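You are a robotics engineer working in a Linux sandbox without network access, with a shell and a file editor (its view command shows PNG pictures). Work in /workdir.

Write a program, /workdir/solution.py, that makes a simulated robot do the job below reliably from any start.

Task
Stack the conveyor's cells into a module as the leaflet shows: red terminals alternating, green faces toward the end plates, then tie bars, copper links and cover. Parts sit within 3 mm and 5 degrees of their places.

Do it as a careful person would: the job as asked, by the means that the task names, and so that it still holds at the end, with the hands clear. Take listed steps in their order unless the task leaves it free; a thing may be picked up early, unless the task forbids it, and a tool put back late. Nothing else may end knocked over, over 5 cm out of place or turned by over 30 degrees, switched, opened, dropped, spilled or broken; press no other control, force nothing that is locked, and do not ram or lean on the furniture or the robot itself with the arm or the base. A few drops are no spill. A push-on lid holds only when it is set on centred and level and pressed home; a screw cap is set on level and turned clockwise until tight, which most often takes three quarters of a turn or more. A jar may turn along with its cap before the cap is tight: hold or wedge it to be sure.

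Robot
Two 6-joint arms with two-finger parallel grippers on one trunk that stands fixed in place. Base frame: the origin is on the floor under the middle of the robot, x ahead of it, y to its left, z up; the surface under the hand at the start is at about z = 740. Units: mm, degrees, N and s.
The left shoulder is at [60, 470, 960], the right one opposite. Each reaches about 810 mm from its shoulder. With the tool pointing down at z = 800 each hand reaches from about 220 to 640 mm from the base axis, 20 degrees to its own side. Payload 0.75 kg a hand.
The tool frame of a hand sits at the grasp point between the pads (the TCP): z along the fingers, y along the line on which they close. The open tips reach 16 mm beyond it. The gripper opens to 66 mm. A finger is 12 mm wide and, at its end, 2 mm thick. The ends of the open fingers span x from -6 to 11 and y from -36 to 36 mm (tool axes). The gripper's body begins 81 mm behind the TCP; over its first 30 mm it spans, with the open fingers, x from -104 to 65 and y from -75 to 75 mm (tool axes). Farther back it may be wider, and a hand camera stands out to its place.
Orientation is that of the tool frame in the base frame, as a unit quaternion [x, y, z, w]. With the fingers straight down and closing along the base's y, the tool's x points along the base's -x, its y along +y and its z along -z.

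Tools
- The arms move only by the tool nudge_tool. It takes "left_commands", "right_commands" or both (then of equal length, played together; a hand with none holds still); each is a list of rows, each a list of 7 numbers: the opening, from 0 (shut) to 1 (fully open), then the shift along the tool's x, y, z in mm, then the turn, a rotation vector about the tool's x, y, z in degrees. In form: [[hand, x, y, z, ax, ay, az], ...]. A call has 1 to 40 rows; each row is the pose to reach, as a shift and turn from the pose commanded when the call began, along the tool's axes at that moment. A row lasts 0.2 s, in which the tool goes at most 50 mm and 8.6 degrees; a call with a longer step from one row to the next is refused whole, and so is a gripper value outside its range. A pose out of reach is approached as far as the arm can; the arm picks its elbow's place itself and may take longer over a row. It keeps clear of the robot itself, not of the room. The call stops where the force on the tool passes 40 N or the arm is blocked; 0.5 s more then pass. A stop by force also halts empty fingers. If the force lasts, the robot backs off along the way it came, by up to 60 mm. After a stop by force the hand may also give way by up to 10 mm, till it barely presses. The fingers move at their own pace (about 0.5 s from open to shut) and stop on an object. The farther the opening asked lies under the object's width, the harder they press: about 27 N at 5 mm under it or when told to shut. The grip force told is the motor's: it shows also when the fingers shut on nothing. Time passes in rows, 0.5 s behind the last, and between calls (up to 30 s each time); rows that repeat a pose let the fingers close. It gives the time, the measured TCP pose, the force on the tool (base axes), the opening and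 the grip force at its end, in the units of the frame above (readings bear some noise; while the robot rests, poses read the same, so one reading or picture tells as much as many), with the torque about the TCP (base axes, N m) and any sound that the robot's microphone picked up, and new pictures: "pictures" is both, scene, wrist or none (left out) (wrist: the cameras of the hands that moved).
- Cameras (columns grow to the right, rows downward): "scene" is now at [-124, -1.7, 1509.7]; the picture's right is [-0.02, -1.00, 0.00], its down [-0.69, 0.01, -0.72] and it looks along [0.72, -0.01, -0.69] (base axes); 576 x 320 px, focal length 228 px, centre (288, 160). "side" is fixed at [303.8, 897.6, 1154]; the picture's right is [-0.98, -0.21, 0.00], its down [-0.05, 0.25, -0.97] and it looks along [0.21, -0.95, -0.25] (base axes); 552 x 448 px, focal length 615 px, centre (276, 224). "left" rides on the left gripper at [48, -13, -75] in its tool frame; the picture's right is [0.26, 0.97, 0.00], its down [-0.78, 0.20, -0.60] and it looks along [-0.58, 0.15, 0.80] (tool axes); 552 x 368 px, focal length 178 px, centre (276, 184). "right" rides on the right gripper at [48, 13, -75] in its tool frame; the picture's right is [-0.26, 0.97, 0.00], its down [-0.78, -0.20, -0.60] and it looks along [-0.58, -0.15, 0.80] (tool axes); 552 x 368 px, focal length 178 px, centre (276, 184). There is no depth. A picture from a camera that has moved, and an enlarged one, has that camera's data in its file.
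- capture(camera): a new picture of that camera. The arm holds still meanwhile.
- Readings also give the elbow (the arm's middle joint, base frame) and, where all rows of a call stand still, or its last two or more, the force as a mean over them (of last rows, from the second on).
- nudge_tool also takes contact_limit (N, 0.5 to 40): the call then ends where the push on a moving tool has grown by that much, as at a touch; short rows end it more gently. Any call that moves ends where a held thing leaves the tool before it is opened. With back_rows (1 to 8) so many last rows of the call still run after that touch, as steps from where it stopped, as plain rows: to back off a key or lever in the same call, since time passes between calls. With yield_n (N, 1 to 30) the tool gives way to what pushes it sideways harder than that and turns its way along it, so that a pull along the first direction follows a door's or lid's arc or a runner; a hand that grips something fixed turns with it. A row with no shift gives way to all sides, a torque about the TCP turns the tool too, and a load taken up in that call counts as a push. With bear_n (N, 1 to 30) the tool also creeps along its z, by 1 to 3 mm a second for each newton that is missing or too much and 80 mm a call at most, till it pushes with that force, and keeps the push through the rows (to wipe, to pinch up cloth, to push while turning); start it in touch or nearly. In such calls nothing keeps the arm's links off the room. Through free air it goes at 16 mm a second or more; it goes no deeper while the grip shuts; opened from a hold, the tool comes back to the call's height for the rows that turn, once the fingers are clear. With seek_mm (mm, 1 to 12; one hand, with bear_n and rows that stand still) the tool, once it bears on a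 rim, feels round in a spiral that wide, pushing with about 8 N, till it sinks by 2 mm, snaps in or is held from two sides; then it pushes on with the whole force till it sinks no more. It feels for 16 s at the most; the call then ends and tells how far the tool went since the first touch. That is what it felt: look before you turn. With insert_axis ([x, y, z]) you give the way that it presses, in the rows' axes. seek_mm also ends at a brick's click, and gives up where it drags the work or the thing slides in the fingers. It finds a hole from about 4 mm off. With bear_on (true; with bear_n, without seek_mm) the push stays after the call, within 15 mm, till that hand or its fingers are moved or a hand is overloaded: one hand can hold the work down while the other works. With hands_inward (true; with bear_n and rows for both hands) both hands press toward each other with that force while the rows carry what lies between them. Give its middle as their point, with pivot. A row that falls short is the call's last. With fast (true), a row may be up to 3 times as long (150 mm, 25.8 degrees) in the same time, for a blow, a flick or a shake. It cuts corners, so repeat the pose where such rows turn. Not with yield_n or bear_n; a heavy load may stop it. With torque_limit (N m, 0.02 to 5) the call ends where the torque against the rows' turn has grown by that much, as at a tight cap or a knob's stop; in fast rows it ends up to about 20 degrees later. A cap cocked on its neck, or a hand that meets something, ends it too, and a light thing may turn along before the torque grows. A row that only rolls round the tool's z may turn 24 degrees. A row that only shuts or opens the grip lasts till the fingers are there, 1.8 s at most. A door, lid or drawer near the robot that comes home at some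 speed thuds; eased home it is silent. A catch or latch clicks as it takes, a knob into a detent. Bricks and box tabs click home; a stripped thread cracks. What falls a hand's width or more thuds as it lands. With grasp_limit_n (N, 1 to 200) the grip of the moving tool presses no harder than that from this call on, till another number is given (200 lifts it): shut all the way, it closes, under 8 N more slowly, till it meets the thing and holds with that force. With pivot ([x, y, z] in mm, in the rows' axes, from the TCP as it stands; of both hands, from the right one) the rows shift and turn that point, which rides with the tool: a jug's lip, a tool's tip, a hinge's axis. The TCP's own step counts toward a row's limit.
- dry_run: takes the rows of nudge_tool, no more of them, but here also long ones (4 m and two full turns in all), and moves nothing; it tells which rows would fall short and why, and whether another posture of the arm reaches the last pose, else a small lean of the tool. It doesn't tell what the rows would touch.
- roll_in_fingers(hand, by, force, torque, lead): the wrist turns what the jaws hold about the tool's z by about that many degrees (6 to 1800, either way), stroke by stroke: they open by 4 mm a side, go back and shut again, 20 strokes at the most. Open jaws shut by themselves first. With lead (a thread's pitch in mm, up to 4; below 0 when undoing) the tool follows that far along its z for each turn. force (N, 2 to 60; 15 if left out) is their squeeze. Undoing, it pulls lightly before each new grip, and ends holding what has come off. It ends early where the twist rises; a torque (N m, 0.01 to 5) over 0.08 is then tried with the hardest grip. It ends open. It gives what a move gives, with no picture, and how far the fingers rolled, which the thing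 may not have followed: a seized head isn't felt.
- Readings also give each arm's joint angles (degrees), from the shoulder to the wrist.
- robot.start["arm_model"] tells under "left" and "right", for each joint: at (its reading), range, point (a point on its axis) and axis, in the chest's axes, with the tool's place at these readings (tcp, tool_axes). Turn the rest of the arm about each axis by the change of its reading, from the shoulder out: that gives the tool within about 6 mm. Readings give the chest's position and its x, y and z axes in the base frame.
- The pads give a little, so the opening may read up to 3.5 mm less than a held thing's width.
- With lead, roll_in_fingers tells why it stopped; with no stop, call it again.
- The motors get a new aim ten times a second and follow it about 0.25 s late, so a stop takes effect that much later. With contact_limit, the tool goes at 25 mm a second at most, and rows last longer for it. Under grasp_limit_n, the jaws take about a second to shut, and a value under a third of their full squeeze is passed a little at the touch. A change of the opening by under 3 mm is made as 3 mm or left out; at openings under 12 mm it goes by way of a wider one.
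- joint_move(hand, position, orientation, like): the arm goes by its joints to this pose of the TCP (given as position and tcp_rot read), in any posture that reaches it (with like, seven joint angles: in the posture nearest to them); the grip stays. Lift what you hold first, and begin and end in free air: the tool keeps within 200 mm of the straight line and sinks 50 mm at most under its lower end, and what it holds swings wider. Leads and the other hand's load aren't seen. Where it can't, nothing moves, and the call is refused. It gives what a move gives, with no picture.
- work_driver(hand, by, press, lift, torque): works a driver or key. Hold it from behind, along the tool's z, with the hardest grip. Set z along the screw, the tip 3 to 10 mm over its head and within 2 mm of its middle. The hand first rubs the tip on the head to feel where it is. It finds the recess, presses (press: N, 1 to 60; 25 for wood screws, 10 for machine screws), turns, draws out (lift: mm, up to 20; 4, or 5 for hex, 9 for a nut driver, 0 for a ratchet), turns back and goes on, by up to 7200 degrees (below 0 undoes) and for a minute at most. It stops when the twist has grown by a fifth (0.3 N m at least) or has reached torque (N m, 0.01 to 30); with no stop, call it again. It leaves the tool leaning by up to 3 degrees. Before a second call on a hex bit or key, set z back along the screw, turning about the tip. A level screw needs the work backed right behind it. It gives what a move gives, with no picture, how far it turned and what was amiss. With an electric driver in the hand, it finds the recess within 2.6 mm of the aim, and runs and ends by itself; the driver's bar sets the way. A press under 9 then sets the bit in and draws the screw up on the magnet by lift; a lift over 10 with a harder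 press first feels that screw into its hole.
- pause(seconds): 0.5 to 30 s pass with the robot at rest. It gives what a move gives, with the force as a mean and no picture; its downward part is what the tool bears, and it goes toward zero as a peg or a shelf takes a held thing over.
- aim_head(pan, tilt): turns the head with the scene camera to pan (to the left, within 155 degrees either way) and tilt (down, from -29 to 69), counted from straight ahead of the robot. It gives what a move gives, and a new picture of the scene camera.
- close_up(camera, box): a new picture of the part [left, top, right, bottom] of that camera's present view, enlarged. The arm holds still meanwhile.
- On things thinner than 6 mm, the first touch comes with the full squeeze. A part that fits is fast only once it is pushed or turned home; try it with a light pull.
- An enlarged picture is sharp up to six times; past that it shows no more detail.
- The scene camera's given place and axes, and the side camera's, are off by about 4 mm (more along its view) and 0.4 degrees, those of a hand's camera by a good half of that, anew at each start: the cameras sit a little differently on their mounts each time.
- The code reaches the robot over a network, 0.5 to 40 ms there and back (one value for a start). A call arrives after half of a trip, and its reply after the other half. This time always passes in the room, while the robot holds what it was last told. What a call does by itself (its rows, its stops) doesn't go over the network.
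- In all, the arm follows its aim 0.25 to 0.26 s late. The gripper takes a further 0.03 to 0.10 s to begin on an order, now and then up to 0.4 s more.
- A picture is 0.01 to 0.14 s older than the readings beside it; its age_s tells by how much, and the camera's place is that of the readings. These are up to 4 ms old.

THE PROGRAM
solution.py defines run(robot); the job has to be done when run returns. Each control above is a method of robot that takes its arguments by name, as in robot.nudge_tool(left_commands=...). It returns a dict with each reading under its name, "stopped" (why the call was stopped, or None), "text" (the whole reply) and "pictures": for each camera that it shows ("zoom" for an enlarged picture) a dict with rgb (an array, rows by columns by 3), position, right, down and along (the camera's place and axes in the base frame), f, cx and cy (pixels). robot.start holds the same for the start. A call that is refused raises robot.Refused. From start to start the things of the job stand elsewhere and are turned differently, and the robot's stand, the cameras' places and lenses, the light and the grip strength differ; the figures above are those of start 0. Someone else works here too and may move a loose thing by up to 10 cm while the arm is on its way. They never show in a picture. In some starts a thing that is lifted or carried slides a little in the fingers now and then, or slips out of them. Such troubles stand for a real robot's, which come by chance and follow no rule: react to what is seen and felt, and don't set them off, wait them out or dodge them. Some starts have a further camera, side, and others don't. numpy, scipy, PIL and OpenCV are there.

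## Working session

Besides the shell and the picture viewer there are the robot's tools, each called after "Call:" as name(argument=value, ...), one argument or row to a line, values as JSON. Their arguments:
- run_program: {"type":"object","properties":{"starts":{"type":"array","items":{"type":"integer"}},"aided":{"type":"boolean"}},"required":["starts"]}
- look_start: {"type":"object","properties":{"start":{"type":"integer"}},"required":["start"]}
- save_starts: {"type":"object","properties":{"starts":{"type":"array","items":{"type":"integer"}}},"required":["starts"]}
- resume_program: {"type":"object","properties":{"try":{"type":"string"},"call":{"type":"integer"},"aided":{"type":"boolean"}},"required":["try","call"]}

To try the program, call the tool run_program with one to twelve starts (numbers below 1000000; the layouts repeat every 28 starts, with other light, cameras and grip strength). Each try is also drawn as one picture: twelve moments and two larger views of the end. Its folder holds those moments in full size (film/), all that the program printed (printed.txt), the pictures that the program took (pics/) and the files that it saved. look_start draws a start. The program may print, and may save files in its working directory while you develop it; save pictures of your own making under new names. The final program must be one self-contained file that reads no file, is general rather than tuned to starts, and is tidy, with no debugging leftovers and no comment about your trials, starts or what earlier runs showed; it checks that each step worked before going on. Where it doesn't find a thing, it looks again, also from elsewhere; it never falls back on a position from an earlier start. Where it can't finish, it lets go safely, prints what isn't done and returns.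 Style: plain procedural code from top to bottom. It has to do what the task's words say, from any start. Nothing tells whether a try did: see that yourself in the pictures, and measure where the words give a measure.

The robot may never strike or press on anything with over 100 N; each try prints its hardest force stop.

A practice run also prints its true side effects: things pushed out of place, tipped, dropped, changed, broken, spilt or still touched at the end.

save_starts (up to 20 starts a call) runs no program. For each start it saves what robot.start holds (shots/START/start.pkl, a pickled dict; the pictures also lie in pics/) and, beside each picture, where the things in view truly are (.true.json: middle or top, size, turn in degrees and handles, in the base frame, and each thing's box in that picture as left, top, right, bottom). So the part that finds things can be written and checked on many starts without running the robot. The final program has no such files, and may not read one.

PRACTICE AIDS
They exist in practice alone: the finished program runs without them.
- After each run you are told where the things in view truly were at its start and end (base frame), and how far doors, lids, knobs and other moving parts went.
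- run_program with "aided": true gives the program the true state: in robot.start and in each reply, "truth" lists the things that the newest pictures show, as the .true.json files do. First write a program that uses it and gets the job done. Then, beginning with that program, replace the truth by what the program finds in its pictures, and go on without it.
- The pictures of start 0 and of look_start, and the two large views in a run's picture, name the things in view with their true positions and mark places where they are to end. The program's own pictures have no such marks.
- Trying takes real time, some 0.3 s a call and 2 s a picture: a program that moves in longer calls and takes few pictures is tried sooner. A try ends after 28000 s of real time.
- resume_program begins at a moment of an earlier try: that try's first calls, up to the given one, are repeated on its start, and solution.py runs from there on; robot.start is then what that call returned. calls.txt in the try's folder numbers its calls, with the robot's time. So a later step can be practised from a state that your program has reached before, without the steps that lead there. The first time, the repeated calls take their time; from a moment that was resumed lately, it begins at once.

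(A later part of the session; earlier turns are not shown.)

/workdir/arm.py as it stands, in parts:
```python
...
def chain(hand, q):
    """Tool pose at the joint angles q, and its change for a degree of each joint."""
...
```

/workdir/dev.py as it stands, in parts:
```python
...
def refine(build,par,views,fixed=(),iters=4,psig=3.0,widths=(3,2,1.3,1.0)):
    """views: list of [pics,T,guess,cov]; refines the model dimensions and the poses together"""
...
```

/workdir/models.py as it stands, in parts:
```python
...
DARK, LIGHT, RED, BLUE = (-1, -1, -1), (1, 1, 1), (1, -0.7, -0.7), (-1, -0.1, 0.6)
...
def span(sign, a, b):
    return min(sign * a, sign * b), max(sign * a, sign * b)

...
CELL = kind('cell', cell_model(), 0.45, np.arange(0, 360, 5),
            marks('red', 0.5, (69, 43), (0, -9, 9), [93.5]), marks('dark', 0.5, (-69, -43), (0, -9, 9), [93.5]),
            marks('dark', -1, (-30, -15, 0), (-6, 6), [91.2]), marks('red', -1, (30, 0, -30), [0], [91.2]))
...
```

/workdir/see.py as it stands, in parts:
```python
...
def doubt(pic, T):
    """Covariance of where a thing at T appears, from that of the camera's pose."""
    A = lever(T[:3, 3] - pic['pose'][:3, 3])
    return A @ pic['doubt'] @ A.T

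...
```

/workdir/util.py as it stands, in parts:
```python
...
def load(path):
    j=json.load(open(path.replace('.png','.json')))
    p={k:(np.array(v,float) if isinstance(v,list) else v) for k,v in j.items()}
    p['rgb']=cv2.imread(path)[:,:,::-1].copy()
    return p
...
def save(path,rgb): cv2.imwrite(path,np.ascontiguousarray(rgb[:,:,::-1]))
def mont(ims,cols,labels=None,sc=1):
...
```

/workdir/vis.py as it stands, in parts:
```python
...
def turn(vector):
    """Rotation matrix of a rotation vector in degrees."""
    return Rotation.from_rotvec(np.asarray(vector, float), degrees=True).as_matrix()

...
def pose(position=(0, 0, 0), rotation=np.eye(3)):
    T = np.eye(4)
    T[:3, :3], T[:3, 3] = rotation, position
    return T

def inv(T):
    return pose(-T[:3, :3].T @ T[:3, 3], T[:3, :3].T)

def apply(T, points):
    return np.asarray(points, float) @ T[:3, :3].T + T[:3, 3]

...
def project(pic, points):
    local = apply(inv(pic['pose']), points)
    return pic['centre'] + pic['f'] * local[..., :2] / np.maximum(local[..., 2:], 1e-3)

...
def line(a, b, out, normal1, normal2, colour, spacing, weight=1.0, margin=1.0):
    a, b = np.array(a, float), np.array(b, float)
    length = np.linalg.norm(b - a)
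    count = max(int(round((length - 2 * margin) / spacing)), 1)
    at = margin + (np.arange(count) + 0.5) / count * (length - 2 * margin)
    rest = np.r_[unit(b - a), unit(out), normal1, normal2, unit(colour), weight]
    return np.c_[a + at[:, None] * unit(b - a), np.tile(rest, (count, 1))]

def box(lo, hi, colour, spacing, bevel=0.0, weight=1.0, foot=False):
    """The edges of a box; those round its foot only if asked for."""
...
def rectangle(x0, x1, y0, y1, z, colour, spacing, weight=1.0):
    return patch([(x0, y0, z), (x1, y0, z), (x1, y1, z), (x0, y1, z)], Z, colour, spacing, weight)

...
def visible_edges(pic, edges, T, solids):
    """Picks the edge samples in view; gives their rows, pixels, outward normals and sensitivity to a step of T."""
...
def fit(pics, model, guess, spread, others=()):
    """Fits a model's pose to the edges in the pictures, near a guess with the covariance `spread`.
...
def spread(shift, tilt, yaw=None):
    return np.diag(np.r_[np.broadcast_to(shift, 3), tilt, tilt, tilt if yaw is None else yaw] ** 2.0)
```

```bash
cd /workdir && cut -c1-420 runs/017_start0/out.txt | head -70; echo; cut -c1-200 runs/017_start3/out.txt | sed -n 20,50p
```

```text
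== start call 0 t 0
cell 8 0.8333333333333333 0.4874229859401827
end plate 2 0.8499999999999999 0.8791033282519881
cover 1 1.0 0.8883021134820678
tie bar 2 1.0 0.9699099753186324
copper link 7 1.0 0.9639690498283023
right 0.76 [ -4.6 -12.8   1.3  -2.9  -0.3  -0.1]
right 0.73 [-0.1  3.   0.2  0.1  0.3  0.1]
right 0.73 [-1.7 -1.4  0.  -0.   0.2 -0.1]
right 0.81 [-1.2  1.1 -0.8 -0.1  0.2  0.1]
right 0.73 [-0.  -1.6  0.9 -0.1  0.3 -0.2]
right 0.76 [-0.1 -0.1 -0.1 -0.1 -0.   0. ]
right 0.72 [ 0.2  0.  -0.6  0.2  0.1 -0.1]
right 0.75 [-0.2  0.6  0.1  0.  -0.   0. ]
[-0.97 -0.3   0.37  2.55 -1.79 -1.75  1.33  0.48 -1.54 -0.14  0.07 -0.02  3.11 -0.2  -3.59] [0.13 0.11 0.16 0.05 0.13 0.29 0.3  0.42 0.64 0.07 0.07 0.25 0.78 0.9  1.03] 0.5842098988982374
left 0.65 [ 0.5  3.2  0.6  1.1 -1.6 -1.3]
left 0.71 [ 1.7  0.7  1.7 -0.1 -0.2 -0.3]
left 0.68 [ 0.1  0.2  0.3  0.6 -0.1 -0.1]
left 0.74 [-0.6  0.2 -0.7 -0.3 -0.1  0. ]
left 0.64 [ 0.6 -0.4 -1.2 -0.3  0.1  0.1]
left 0.73 [ 0.3 -2.  -0.2 -0.3  0.3  0.1]
left 0.63 [-2.   1.  -1.   0.4 -0.   0. ]
left 0.75 [-0.3 -0.3 -0.1 -0.2 -0.  -0. ]
[-1.11 -0.06 -0.    2.07  0.6   0.19  0.24  0.18 -0.71 -0.38  0.18 -0.    6.05 -2.21 -1.83] [0.1  0.09 0.14 0.06 0.11 0.27 0.24 0.3  0.51 0.06 0.06 0.25 0.57 0.72 0.8 ] 1.1127910414531366
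== cal call 44 t 90
[[  0.19  -0.98   0.   326.87]
 [  0.98   0.19   0.   117.07]
 [  0.     0.     1.   789.11]
 [  0.     0.     0.     1.  ]]
(180, -25)
seen 0.4442197757797308 [ 8.91  0.54 -2.27  0.21 -0.06  5.3 ] [3.96 0.62 0.28 0.45 2.45 0.13]
at [-0.27 -0.17 -1.85 -0.26  0.08  0.26]
hunt 2 [ 0.67 -0.54  1.34  0.18 -0.19 -0.13]
time_s: 104.5
left_position: [155.1, 784.7, 1081.5]
left_tcp_rot: [0.01, 1.0, 0.011, -0.016]
left_force: [0.9, 2.3, -0.1]
left_mean force: [0.68, 1.31, 0.22]
left_ft_torque: [-0.02, -0.05, -0.03]
left_finger_gap: 66.0
left_finger_force: 0.1
left_joint angles: [-71.9, -6.1, 0.0, 93.0, -2.2, 92.5, -73.2]
left_elbow: [68.1, 496.0, 1265.1]
right_position: [328.0, 108.0, 875.4]
right_tcp_rot: [0.722, 0.664, 0.151, -0.123]
right_force: [1.8, 2.0, 1.9]
right_mean force: [0.32, -0.69, 0.26]
right_ft_torque: [-0.07, 0.11, 0.24]
right_finger_gap: 27.1
right_finger_force: 26.9
right_joint angles: [62.9, 50.0, 0.0, 49.1, 8.3, 59.8, 154.8]
right_elbow: [181.8, -230.9, 1107.0]
right joints allow a turn about the tool's z of: [20.0, -330.0]
chest position: [-0.0, 0.0, 959.9]
chest axes: [[1.0, 0.0, 0.0], [0.0, 1.0, 0.0001], [0.0, -0.0001, 1.0]]
head pan, tilt: [-13.9, 47.9]
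== grip call 51 t 104
inhand 0.87 [-0.33  2.71 -0.17  1.24  0.14 -4.4 ] [0.31 0.21 0.12 0.17 0.2  0.07] 27.1 [1.8, 2.0, 1.9]
inhand 0.92 [ 6.4   3.52  2.95 -0.66  5.36 -1.54] [0.27 0.25 0.15 0.2  0.17 0.07] 26.4 [0.7, 0.3, -6.7]
inhand 0.91 [ 7.6   3.24  3.6  -0.64  6.33 -0.95] [0.23 0.25 0.15 0.19 0.15 0.07] 26.3 [3.3, 5.9, -7.0]
STOP time_s: 110.3
left_position: [154.9, 784.5, 1081.7]
left_tcp_rot: [0.01, 1.0, 0.011, -0.016]
left_force: [0.1, 0.6, 0.5]
left_ft_torque: [-0.07, -0.02, 0.01]
left_finger_gap: 66.0
left_finger_force: 0.0
left_joint angles: [-71.9, -6.2, 0.0, 93.0, -2.2, 92.5, -73.2]
left_elbow: [68.0, 494.9, 1265.1]
right_position: [360.1, 33.5, 915.5]

left 0.77 [-0.1 -1.7  0.2 -0.4  0.2 -0.3]
left 0.74 [-1.7 -0.4 -0.1  0.1  0.  -0. ]
left 0.78 [-0.7 -0.4  0.2 -0.2  0.1 -0. ]
[ 0.42  0.24 -0.25 -2.8  -1.33 -0.38 -0.49 -0.31  1.17 -0.15  0.12  0.01 -7.68 -6.1  -1.37] [0.1  0.09 0.15 0.05 0.13 0.27 0.21 0.29 0.52 0.05 0.05 0.25 0.61 0.73 0.98] 1.2355594348296581
== cal call 42 t 88
[[  0.    -1.     0.   332.34]
 [  1.     0.     0.    66.3 ]
 [  0.     0.     1.   788.81]
 [  0.     0.     0.     1.  ]]
(180, -15)
seen 0.8982970284721459 [ 4.19  1.33 -1.52  0.18 -1.07  0.25] [0.25 0.38 0.21 0.28 0.16 0.07]
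at [ 0.96 -0.7  -0.06 -0.07  0.22 -0.12]
hunt 0 [-0.96  0.7   0.06  0.07 -0.22  0.12]
time_s: 99.8
left_position: [173.0, 778.5, 1082.6]
left_tcp_rot: [-0.006, 1.0, -0.016, 0.02]
left_force: [-0.1, 2.1, -0.3]
left_mean force: [1.01, 2.87, 0.87]
left_ft_torque: [-0.06, 0.06, 0.05]
left_finger_gap: 66.0
left_finger_force: 0.0
left_joint angles: [-71.5, -5.1, 0.0, 91.7, 2.8, 94.5, -70.7]
left_elbow: [70.1, 501.1, 1264.0]
right_position: [331.3, 71.5, 882.3]
right_tcp_rot: [0.7, 0.7, 0.113, -0.077]
right_force: [0.6, 1.6, 3.3]
right_mean force: [-0.4, -1.42, 0.99]
right_ft_torque: [-0.3, 0.09, 0.05]
right_finger_gap: 26.4
right_finger_force: 32.9
right_joint angles: [61.8, 46.2, 0.0, 53.4, 5.2, 65.3, 150.2]
```

View /workdir/runs/017_start0/film.png

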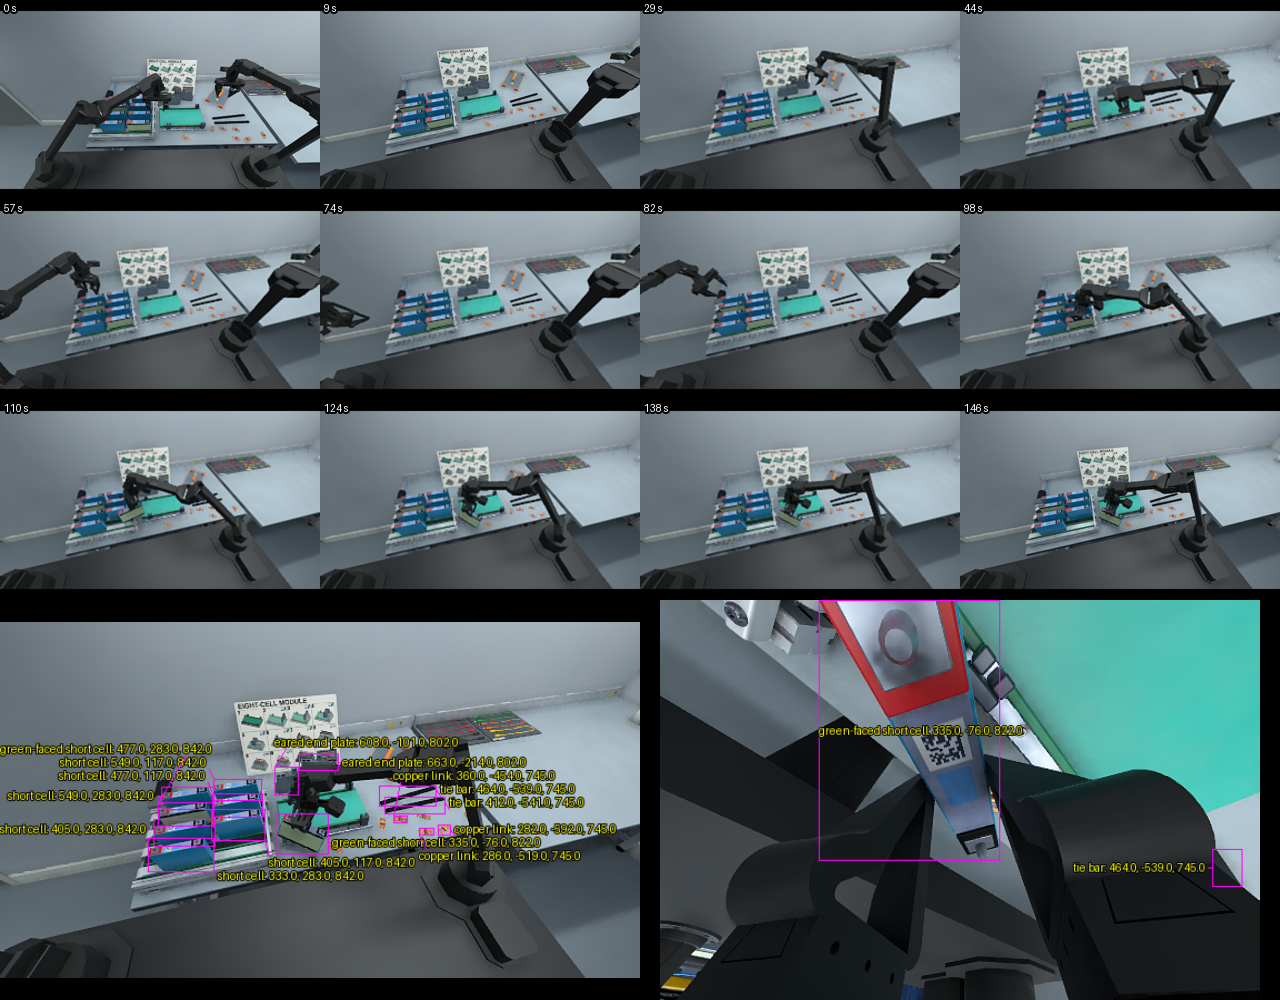

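```bash
cd /workdir && grep -v '^left_\|^chest\|^head' runs/017_start0/out.txt | sed -n '/^STOP/,+16p' | cut -c1-300 | head -30; sed -n 52,60p runs/017_start0/calls.txt | cut -c1-200;  grep -v '^left_\|^chest\|^head' runs/017_start3/out.txt | sed -n '/^== grip/,+18p' | cut -c1-300
```

```text
STOP time_s: 110.3
right_position: [360.1, 33.5, 915.5]
right_tcp_rot: [0.63, 0.771, 0.015, -0.09]
right_force: [-3.8, -6.1, -7.3]
right_ft_torque: [-0.07, 0.06, -0.02]
right_finger_gap: 26.3
right_finger_force: 24.4
right_joint angles: [55.8, 53.6, 0.0, 32.1, 10.2, 91.5, 134.7]
right_elbow: [216.0, -241.0, 1089.8]
right joints allow a turn about the tool's z of: [40.0, -310.0]
stops so far: 1
stopped in row 5 (right hand): the arm was blocked; the commanded pose is now the measured one
inhand 0.91 [ 7.58  3.37  3.63 -0.75  6.35 -0.96] [0.26 0.26 0.15 0.19 0.17 0.09] 26.3 [-3.8, -6.1, -7.3]
time_s: 113.9
right_position: [355.5, 38.2, 917.6]
right_tcp_rot: [0.625, 0.775, 0.018, -0.089]
right_force: [-4.6, -7.0, -7.3]
STOP time_s: 117.2
right_position: [325.7, -58.9, 858.5]
right_tcp_rot: [0.662, 0.744, -0.077, -0.04]
right_force: [-3.7, -3.5, -8.0]
right_ft_torque: [-0.1, -0.13, -0.02]
right_finger_gap: 26.0
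right_finger_force: 24.0
right_joint angles: [54.9, 39.0, 0.0, 70.6, 5.7, 78.7, 136.6]
right_elbow: [195.0, -278.0, 1156.0]
right joints allow a turn about the tool's z of: [30.0, -310.0]
stops so far: 2, the hardest at 40 N
stopped in row 5 (right hand): the force on the tool passed its limit at 40 N (the readings are from after the stop); the commanded pose is now the measured one
at [-126.19  162.66  -26.7   -47.52   -8.63 -115.45]
52 104.5 s close_up
53 106.5 s nudge_tool
54 106.5 s close_up
55 108.7 s nudge_tool
56 108.7 s close_up
57 110.3 s nudge_tool
58 110.3 s close_up
59 113.9 s pause
60 113.9 s close_up
== grip call 47 t 100
inhand 0.94 [ 0.07 -0.32 -0.2   0.59  0.26  0.18] [0.22 0.23 0.15 0.17 0.14 0.07] 26.4 [0.6, 1.6, 3.3]
inhand 0.93 [ 0.24 -0.3  -0.17  0.57  0.39  0.16] [0.21 0.23 0.15 0.17 0.14 0.07] 26.4 [-0.5, -1.9, -7.1]
inhand 0.92 [ 0.33 -0.51 -0.11  0.7   0.42  0.19] [0.21 0.23 0.15 0.17 0.14 0.07] 26.4 [0.4, 0.4, -5.7]
STOP time_s: 105.7
right_position: [336.9, 40.8, 927.2]
right_tcp_rot: [0.659, 0.75, 0.013, -0.048]
right_force: [-2.9, -2.6, -7.2]
right_ft_torque: [0.05, -0.02, -0.03]
right_finger_gap: 26.4
right_finger_force: 32.5
right_joint angles: [59.8, 52.0, 0.0, 32.6, 5.1, 92.7, 142.7]
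right_elbow: [197.1, -233.9, 1098.2]
right joints allow a turn about the tool's z of: [30.0, -310.0]
stops so far: 1, the hardest at 40 N
stopped in row 4 (right hand): the force on the tool passed its limit at 40 N (the readings are from after the stop); the commanded pose is now the measured one
inhand 0.93 [ 0.23 -0.41 -0.11  0.62  0.37  0.19] [0.22 0.24 0.15 0.17 0.14 0.09] 26.4 [-2.9, -2.6, -7.2]
time_s: 109.3
right_position: [337.9, 38.0, 916.8]
```

```bash
cd /workdir && cat >> dev.py <<'EOF'
def load_run(run):
    LOG,PICS=pickle.load(open(run+'/log.pkl','rb'))
    for p in PICS:
        p['rgb']=cv2.imdecode(p['png'],1); p['smooth']=cv2.GaussianBlur(p['rgb'].astype(np.float32),(0,0),0.8)
        if p['maskpng'] is not None: p['mask']=cv2.imdecode(p['maskpng'],0)>0
    return LOG,PICS
EOF
python3 - <<'EOF'
from dev import *
from arm import *
for s in (0,3):
    LOG,P=load_run('runs/017_start%d'%s)
    for l in LOG[17:24]:
        print(l[0],l[1],l[3].round(1),(l[3]-l[6]).round(2),chain(l[1],l[3])[0][:3,3].round(),l[7],l[9])
import pickle
st=pickle.load(open('shots/0/start.pkl','rb'))
for j in st['arm_model']['right']['joints'] if 'joints' in st['arm_model']['right'] else [st['arm_model']['right']]: print(j)
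EOF
```

```text
glide right [ 64.7  45.5  45.1   4.5  67.  165. ] [-0.11 -1.05  0.57  0.05  0.1   0.13] [318. 107. 939.] None [2.2, 4.5, 0.2]
glide right [ 63.   49.5  49.6   8.3  59.7 155.7] [ 0.   -0.28  0.26 -0.03 -0.28  0.24] [326. 108. 877.] None [-2.3, -5.5, -1.6]
hunt right [ 63.   49.6  49.4   8.3  60.  155.7] [-0.04 -0.21  0.15  0.26  0.37 -0.28] [326. 108. 877.] None [2.9, 6.1, 1.1]
hunt right [ 63.1  49.9  49.2   8.2  59.8 155.8] [-0.01 -0.02  0.06 -0.16 -0.21  0.12] [326. 109. 875.] None [-3.2, -4.8, -1.0]
glide right [ 62.9  49.1  46.9   7.9  62.9 155.6] [ 0.4  -0.84 -0.57  0.37 -0.18  1.18] [328. 108. 895.] cell [0.7, 0.3, -6.7]
glide right [ 62.5  56.   10.9   6.3  93.1 159.5] [-0.06  0.63 -4.5   0.15  2.07 -0.36] [ 330.   95. 1009.] cell [3.3, 5.9, -7.0]
glide right [ 31.   50.   47.9  10.  105.4  31.6] [ -24.81   -3.45   15.55   -0.11   13.85 -103.14] [ 460. -191.  885.] cell [-3.8, -6.1, -7.3]
glide right [ 61.9  46.   53.7   5.2  65.1 150.1] [ 0.17 -0.1   0.19 -0.16 -0.26  0.03] [331.  72. 882.] None [-1.1, -2.8, -1.1]
glide right [ 61.9  45.3  51.    5.   68.6 150.8] [ 0.05 -0.72 -0.4   0.07 -0.14  0.12] [331.  71. 902.] cell [-0.5, -1.9, -7.1]
glide right [ 61.8  53.9  11.3   4.7 100.8 154.7] [-0.01  1.83 -4.22  0.29  2.15  0.35] [ 329.   65. 1020.] cell [0.4, 0.4, -5.7]
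glide right [28.6 33.6 75.3  4.3 82.1 27.7] [ -31.15  -18.39   42.79   -0.85  -10.86 -115.06] [ 458. -236.  884.] cell [-2.9, -2.6, -7.2]
glide right [22.2 26.8 80.9  2.8 83.9 21.8] [ -36.86  -32.62   62.69   -1.95  -15.49 -124.97] [ 459. -297.  914.] cell [-3.0, -5.0, -8.2]
hunt right [  29.2 -286.   707.2    7.2 -235.2   -9.8] [ -29.   -346.34  690.63    3.18 -335.83 -152.56] [ 527. -185.  932.] cell [1.1, 2.9, -6.2]
hunt right [  29.  -381.8  900.9    4.1 -333.2  -17.8] [ -29.17 -442.88  886.36   -0.16 -434.58 -160.63] [  84. -449.  782.] cell [-2.4, -3.1, -6.7]
{'at': [13.63, 1.69, 0.0, 95.84, -0.08, 83.33, 13.45], 'range': [[-175.0, 175.0], [-104.0, 70.0], [0.0, 0.0], [2.0, 178.0], [-175.0, 175.0], [-105.0, 126.0], [-175.0, 175.0]], 'point': [[60.0, -470.0, -48.1], [60.0, -470.0, 0.0], [60.0, -470.0, 0.0], [126.4, -453.9, 298.1], [319.1, -407.1, 271.9], [415.5, -383.8, 258.8], [414.0, -384.3, 154.1]], 'axis': [[0.0, 0.0, 1.0], [-0.2357, 0.9718, 0.0], [0.0, 0.0, 0.0], [-0.2357, 0.9718, 0.0], [0.9634, 0.2337, -0.131], [-0.2359, 0.9718, -0.0014], [-0.0141, -0.0049, -0.9999]], 'slides': [False, False, False, False, False, False, False], 'tcp': [412.7, -384.8, 59.1], 'tool_axes': [[-0.9999, -0.0026, 0.0133], [-0.0026, 1.0, -0.0049], [-0.0133, -0.0049, -0.9999]]}
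```

```bash
cd /workdir && python3 - <<'EOF'
from dev import *
from see import *
LOG,P=load_run('runs/017_start0')
print([(p['tag'],p['call'],p['rgb'].shape) for p in P])
a=P[1]['rgb']; 
save('tmp/m.png',mont([cv2.resize(a[150:420,150:560],None,fx=1.5,fy=1.5,interpolation=cv2.INTER_CUBIC),P[12]['rgb'],P[20]['rgb'],P[22]['rgb']],2))
EOF
```

```text
[('scene', 6, (320, 576, 3)), ('scene', 7, (320, 576, 3)), ('scene', 8, (320, 576, 3)), ('scene', 9, (320, 576, 3)), ('right', 11, (368, 552, 3)), ('right', 13, (368, 552, 3)), ('right', 15, (368, 552, 3)), ('right', 17, (368, 552, 3)), ('right', 19, (368, 552, 3)), ('right', 21, (368, 552, 3)), ('right', 23, (368, 552, 3)), ('right', 25, (368, 552, 3)), ('left', 29, (368, 552, 3)), ('left', 31, (368, 552, 3)), ('left', 33, (368, 552, 3)), ('left', 35, (368, 552, 3)), ('left', 37, (368, 552, 3)), ('left', 39, (368, 552, 3)), ('left', 41, (368, 552, 3)), ('left', 43, (368, 552, 3)), ('right', 46, (368, 552, 3)), ('right', 52, (368, 552, 3)), ('right', 54, (368, 552, 3)), ('right', 56, (368, 552, 3)), ('right', 58, (368, 552, 3)), ('right', 60, (368, 552, 3)), ('right', 77, (368, 552, 3)), ('right', 78, (368, 552, 3)), ('scene', 79, (320, 576, 3))]
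```

View /workdir/tmp/m.png

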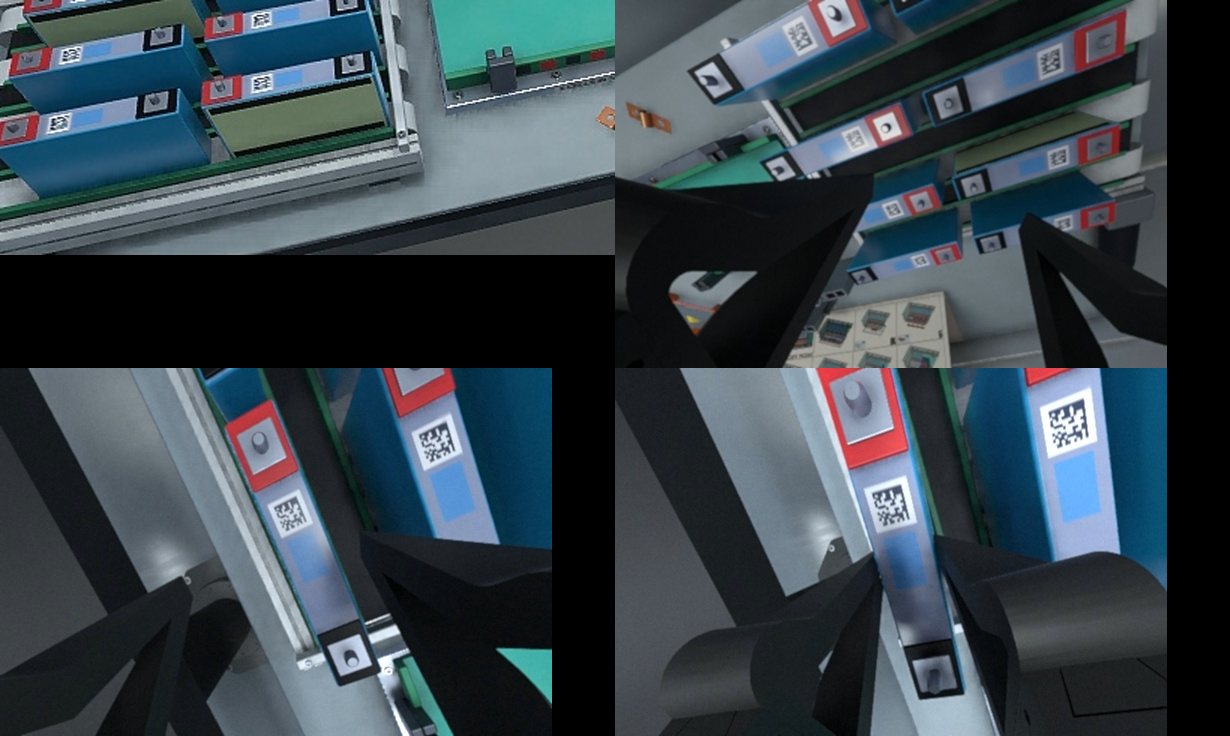

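```bash
cd /workdir && cat > g_cell.py <<'EOF'
from dev import *
from see import *
def build(hx,hy,hz,lx,ly,a0,a1,aw,v0,vw,p0,p1,pw,pz,bx,by,bz,sx):
    boxes=[((-hx,-hy,0),(hx,hy,hz))]
    edges=[box(*boxes[0],BLUE,5,1.2,foot=True),rectangle(a0,a1,-aw,aw,hz,(1,1,.3),2.5),rectangle(-v0,v0,-vw,vw,hz,(-1,0,.5),2.5)]
    for s in(-1,1):
        x0,x1=span(s,p0,p1)
        boxes+=[((x0,-pw,hz),(x1,pw,pz)),((sx*s-bx,-by,pz),(sx*s+bx,by,bz)),((56*s-2.9,-2.9,95.5),(56*s+2.9,2.9,103.5))]
        edges+=[box(*boxes[-3],RED if s>0 else DARK,2.5,.5,foot=True),box(*boxes[-2],(-.2,1,1) if s>0 else LIGHT,2.5,.3,foot=True),
                line((-lx,s*ly,hz),(lx,s*ly,hz),s*Y,Z,Z,(1,.4,.3),2.5)]
    return np.vstack(edges),np.array(boxes)
par=dict(hx=74,hy=13,hz=91.2,lx=39.,ly=12.,a0=14.4,a1=32.2,aw=8.7,v0=11.7,vw=7,p0=39.6,p1=72.5,pw=12.1,pz=93.5,bx=9.2,by=8.7,bz=95.5,sx=56)
views=[]
for s in (0,3):
    LOG,P=load_run('runs/017_start%d'%s)
    cy={0:117,3:67}[s]
    for p in P[12:22]:
        cells=[pose((333+72*k,cy+166*c,789),turn(90*Z)) for k in range(4) for c in range(2)]
        for i,C in enumerate(cells):
            if np.linalg.norm(C[:3,3]+[0,0,91]-p['pose'][:3,3])>290: continue
            others=[(D,CELL.boxes) for D in cells if D is not C]
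            e,b=build(**par); m=SimpleNamespace(edges=e,boxes=b)
            cov=p['doubt']*0+doubt(p,C)+spread(3,.5)
            T,sh,_=fit([p],m,C,cov,others)
            if sh>.6 and len(visible_edges(p,e,T,[(T,b)]+others)[0])>200: views.append([[p],T,T,spread(3,1),i,others])
print(len(views))
V=[v[:4] for v in views]
par=refine(build,par,V,fixed=('lx','sx','hz'),iters=5,widths=(1.5,1.2,1.))
e,b=build(**par); m=SimpleNamespace(edges=e,boxes=b)
# rectified +y face of green cells
ims=[]
for v,w in zip(V,views):
    p=v[0][0]; T=v[1]; eye=apply(inv(T),p['pose'][:3,3])
    if w[4] in(0,5) and eye[1]>60:
        G=np.stack(np.meshgrid(np.arange(80,-80,-1/3),[13.2],np.arange(100,-5,-1/3),indexing='ij'),-1)[:,0].transpose(1,0,2)
        uv=project(p,apply(T,G)).astype(np.float32); im=cv2.remap(p['rgb'],uv[...,0],uv[...,1],cv2.INTER_CUBIC)
        for z in range(0,101,10): cv2.line(im,(0,(100-z)*3),(12,(100-z)*3),(255,255,0))
        for x in range(-70,71,10): cv2.line(im,((80-x)*3,0),((80-x)*3,10),(255,255,0))
        ims.append(im)
print(len(ims)); save('tmp/m.png',mont(ims[:4],2))
EOF
python3 g_cell.py
```

```text
54
hx=73.38(0.07) hy=13.45(0.04) ly=12.49(0.01) a0=14.25(0.04) a1=32.23(0.04) aw=8.72(0.02) v0=11.78(0.05) vw=6.99(0.03) p0=39.76(0.03) p1=71.95(0.04) pw=11.94(0.02) pz=94.18(0.08) bx=9.42(0.02) by=8.85(0.02) bz=95.48(0.08) rms 0.53
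4
```

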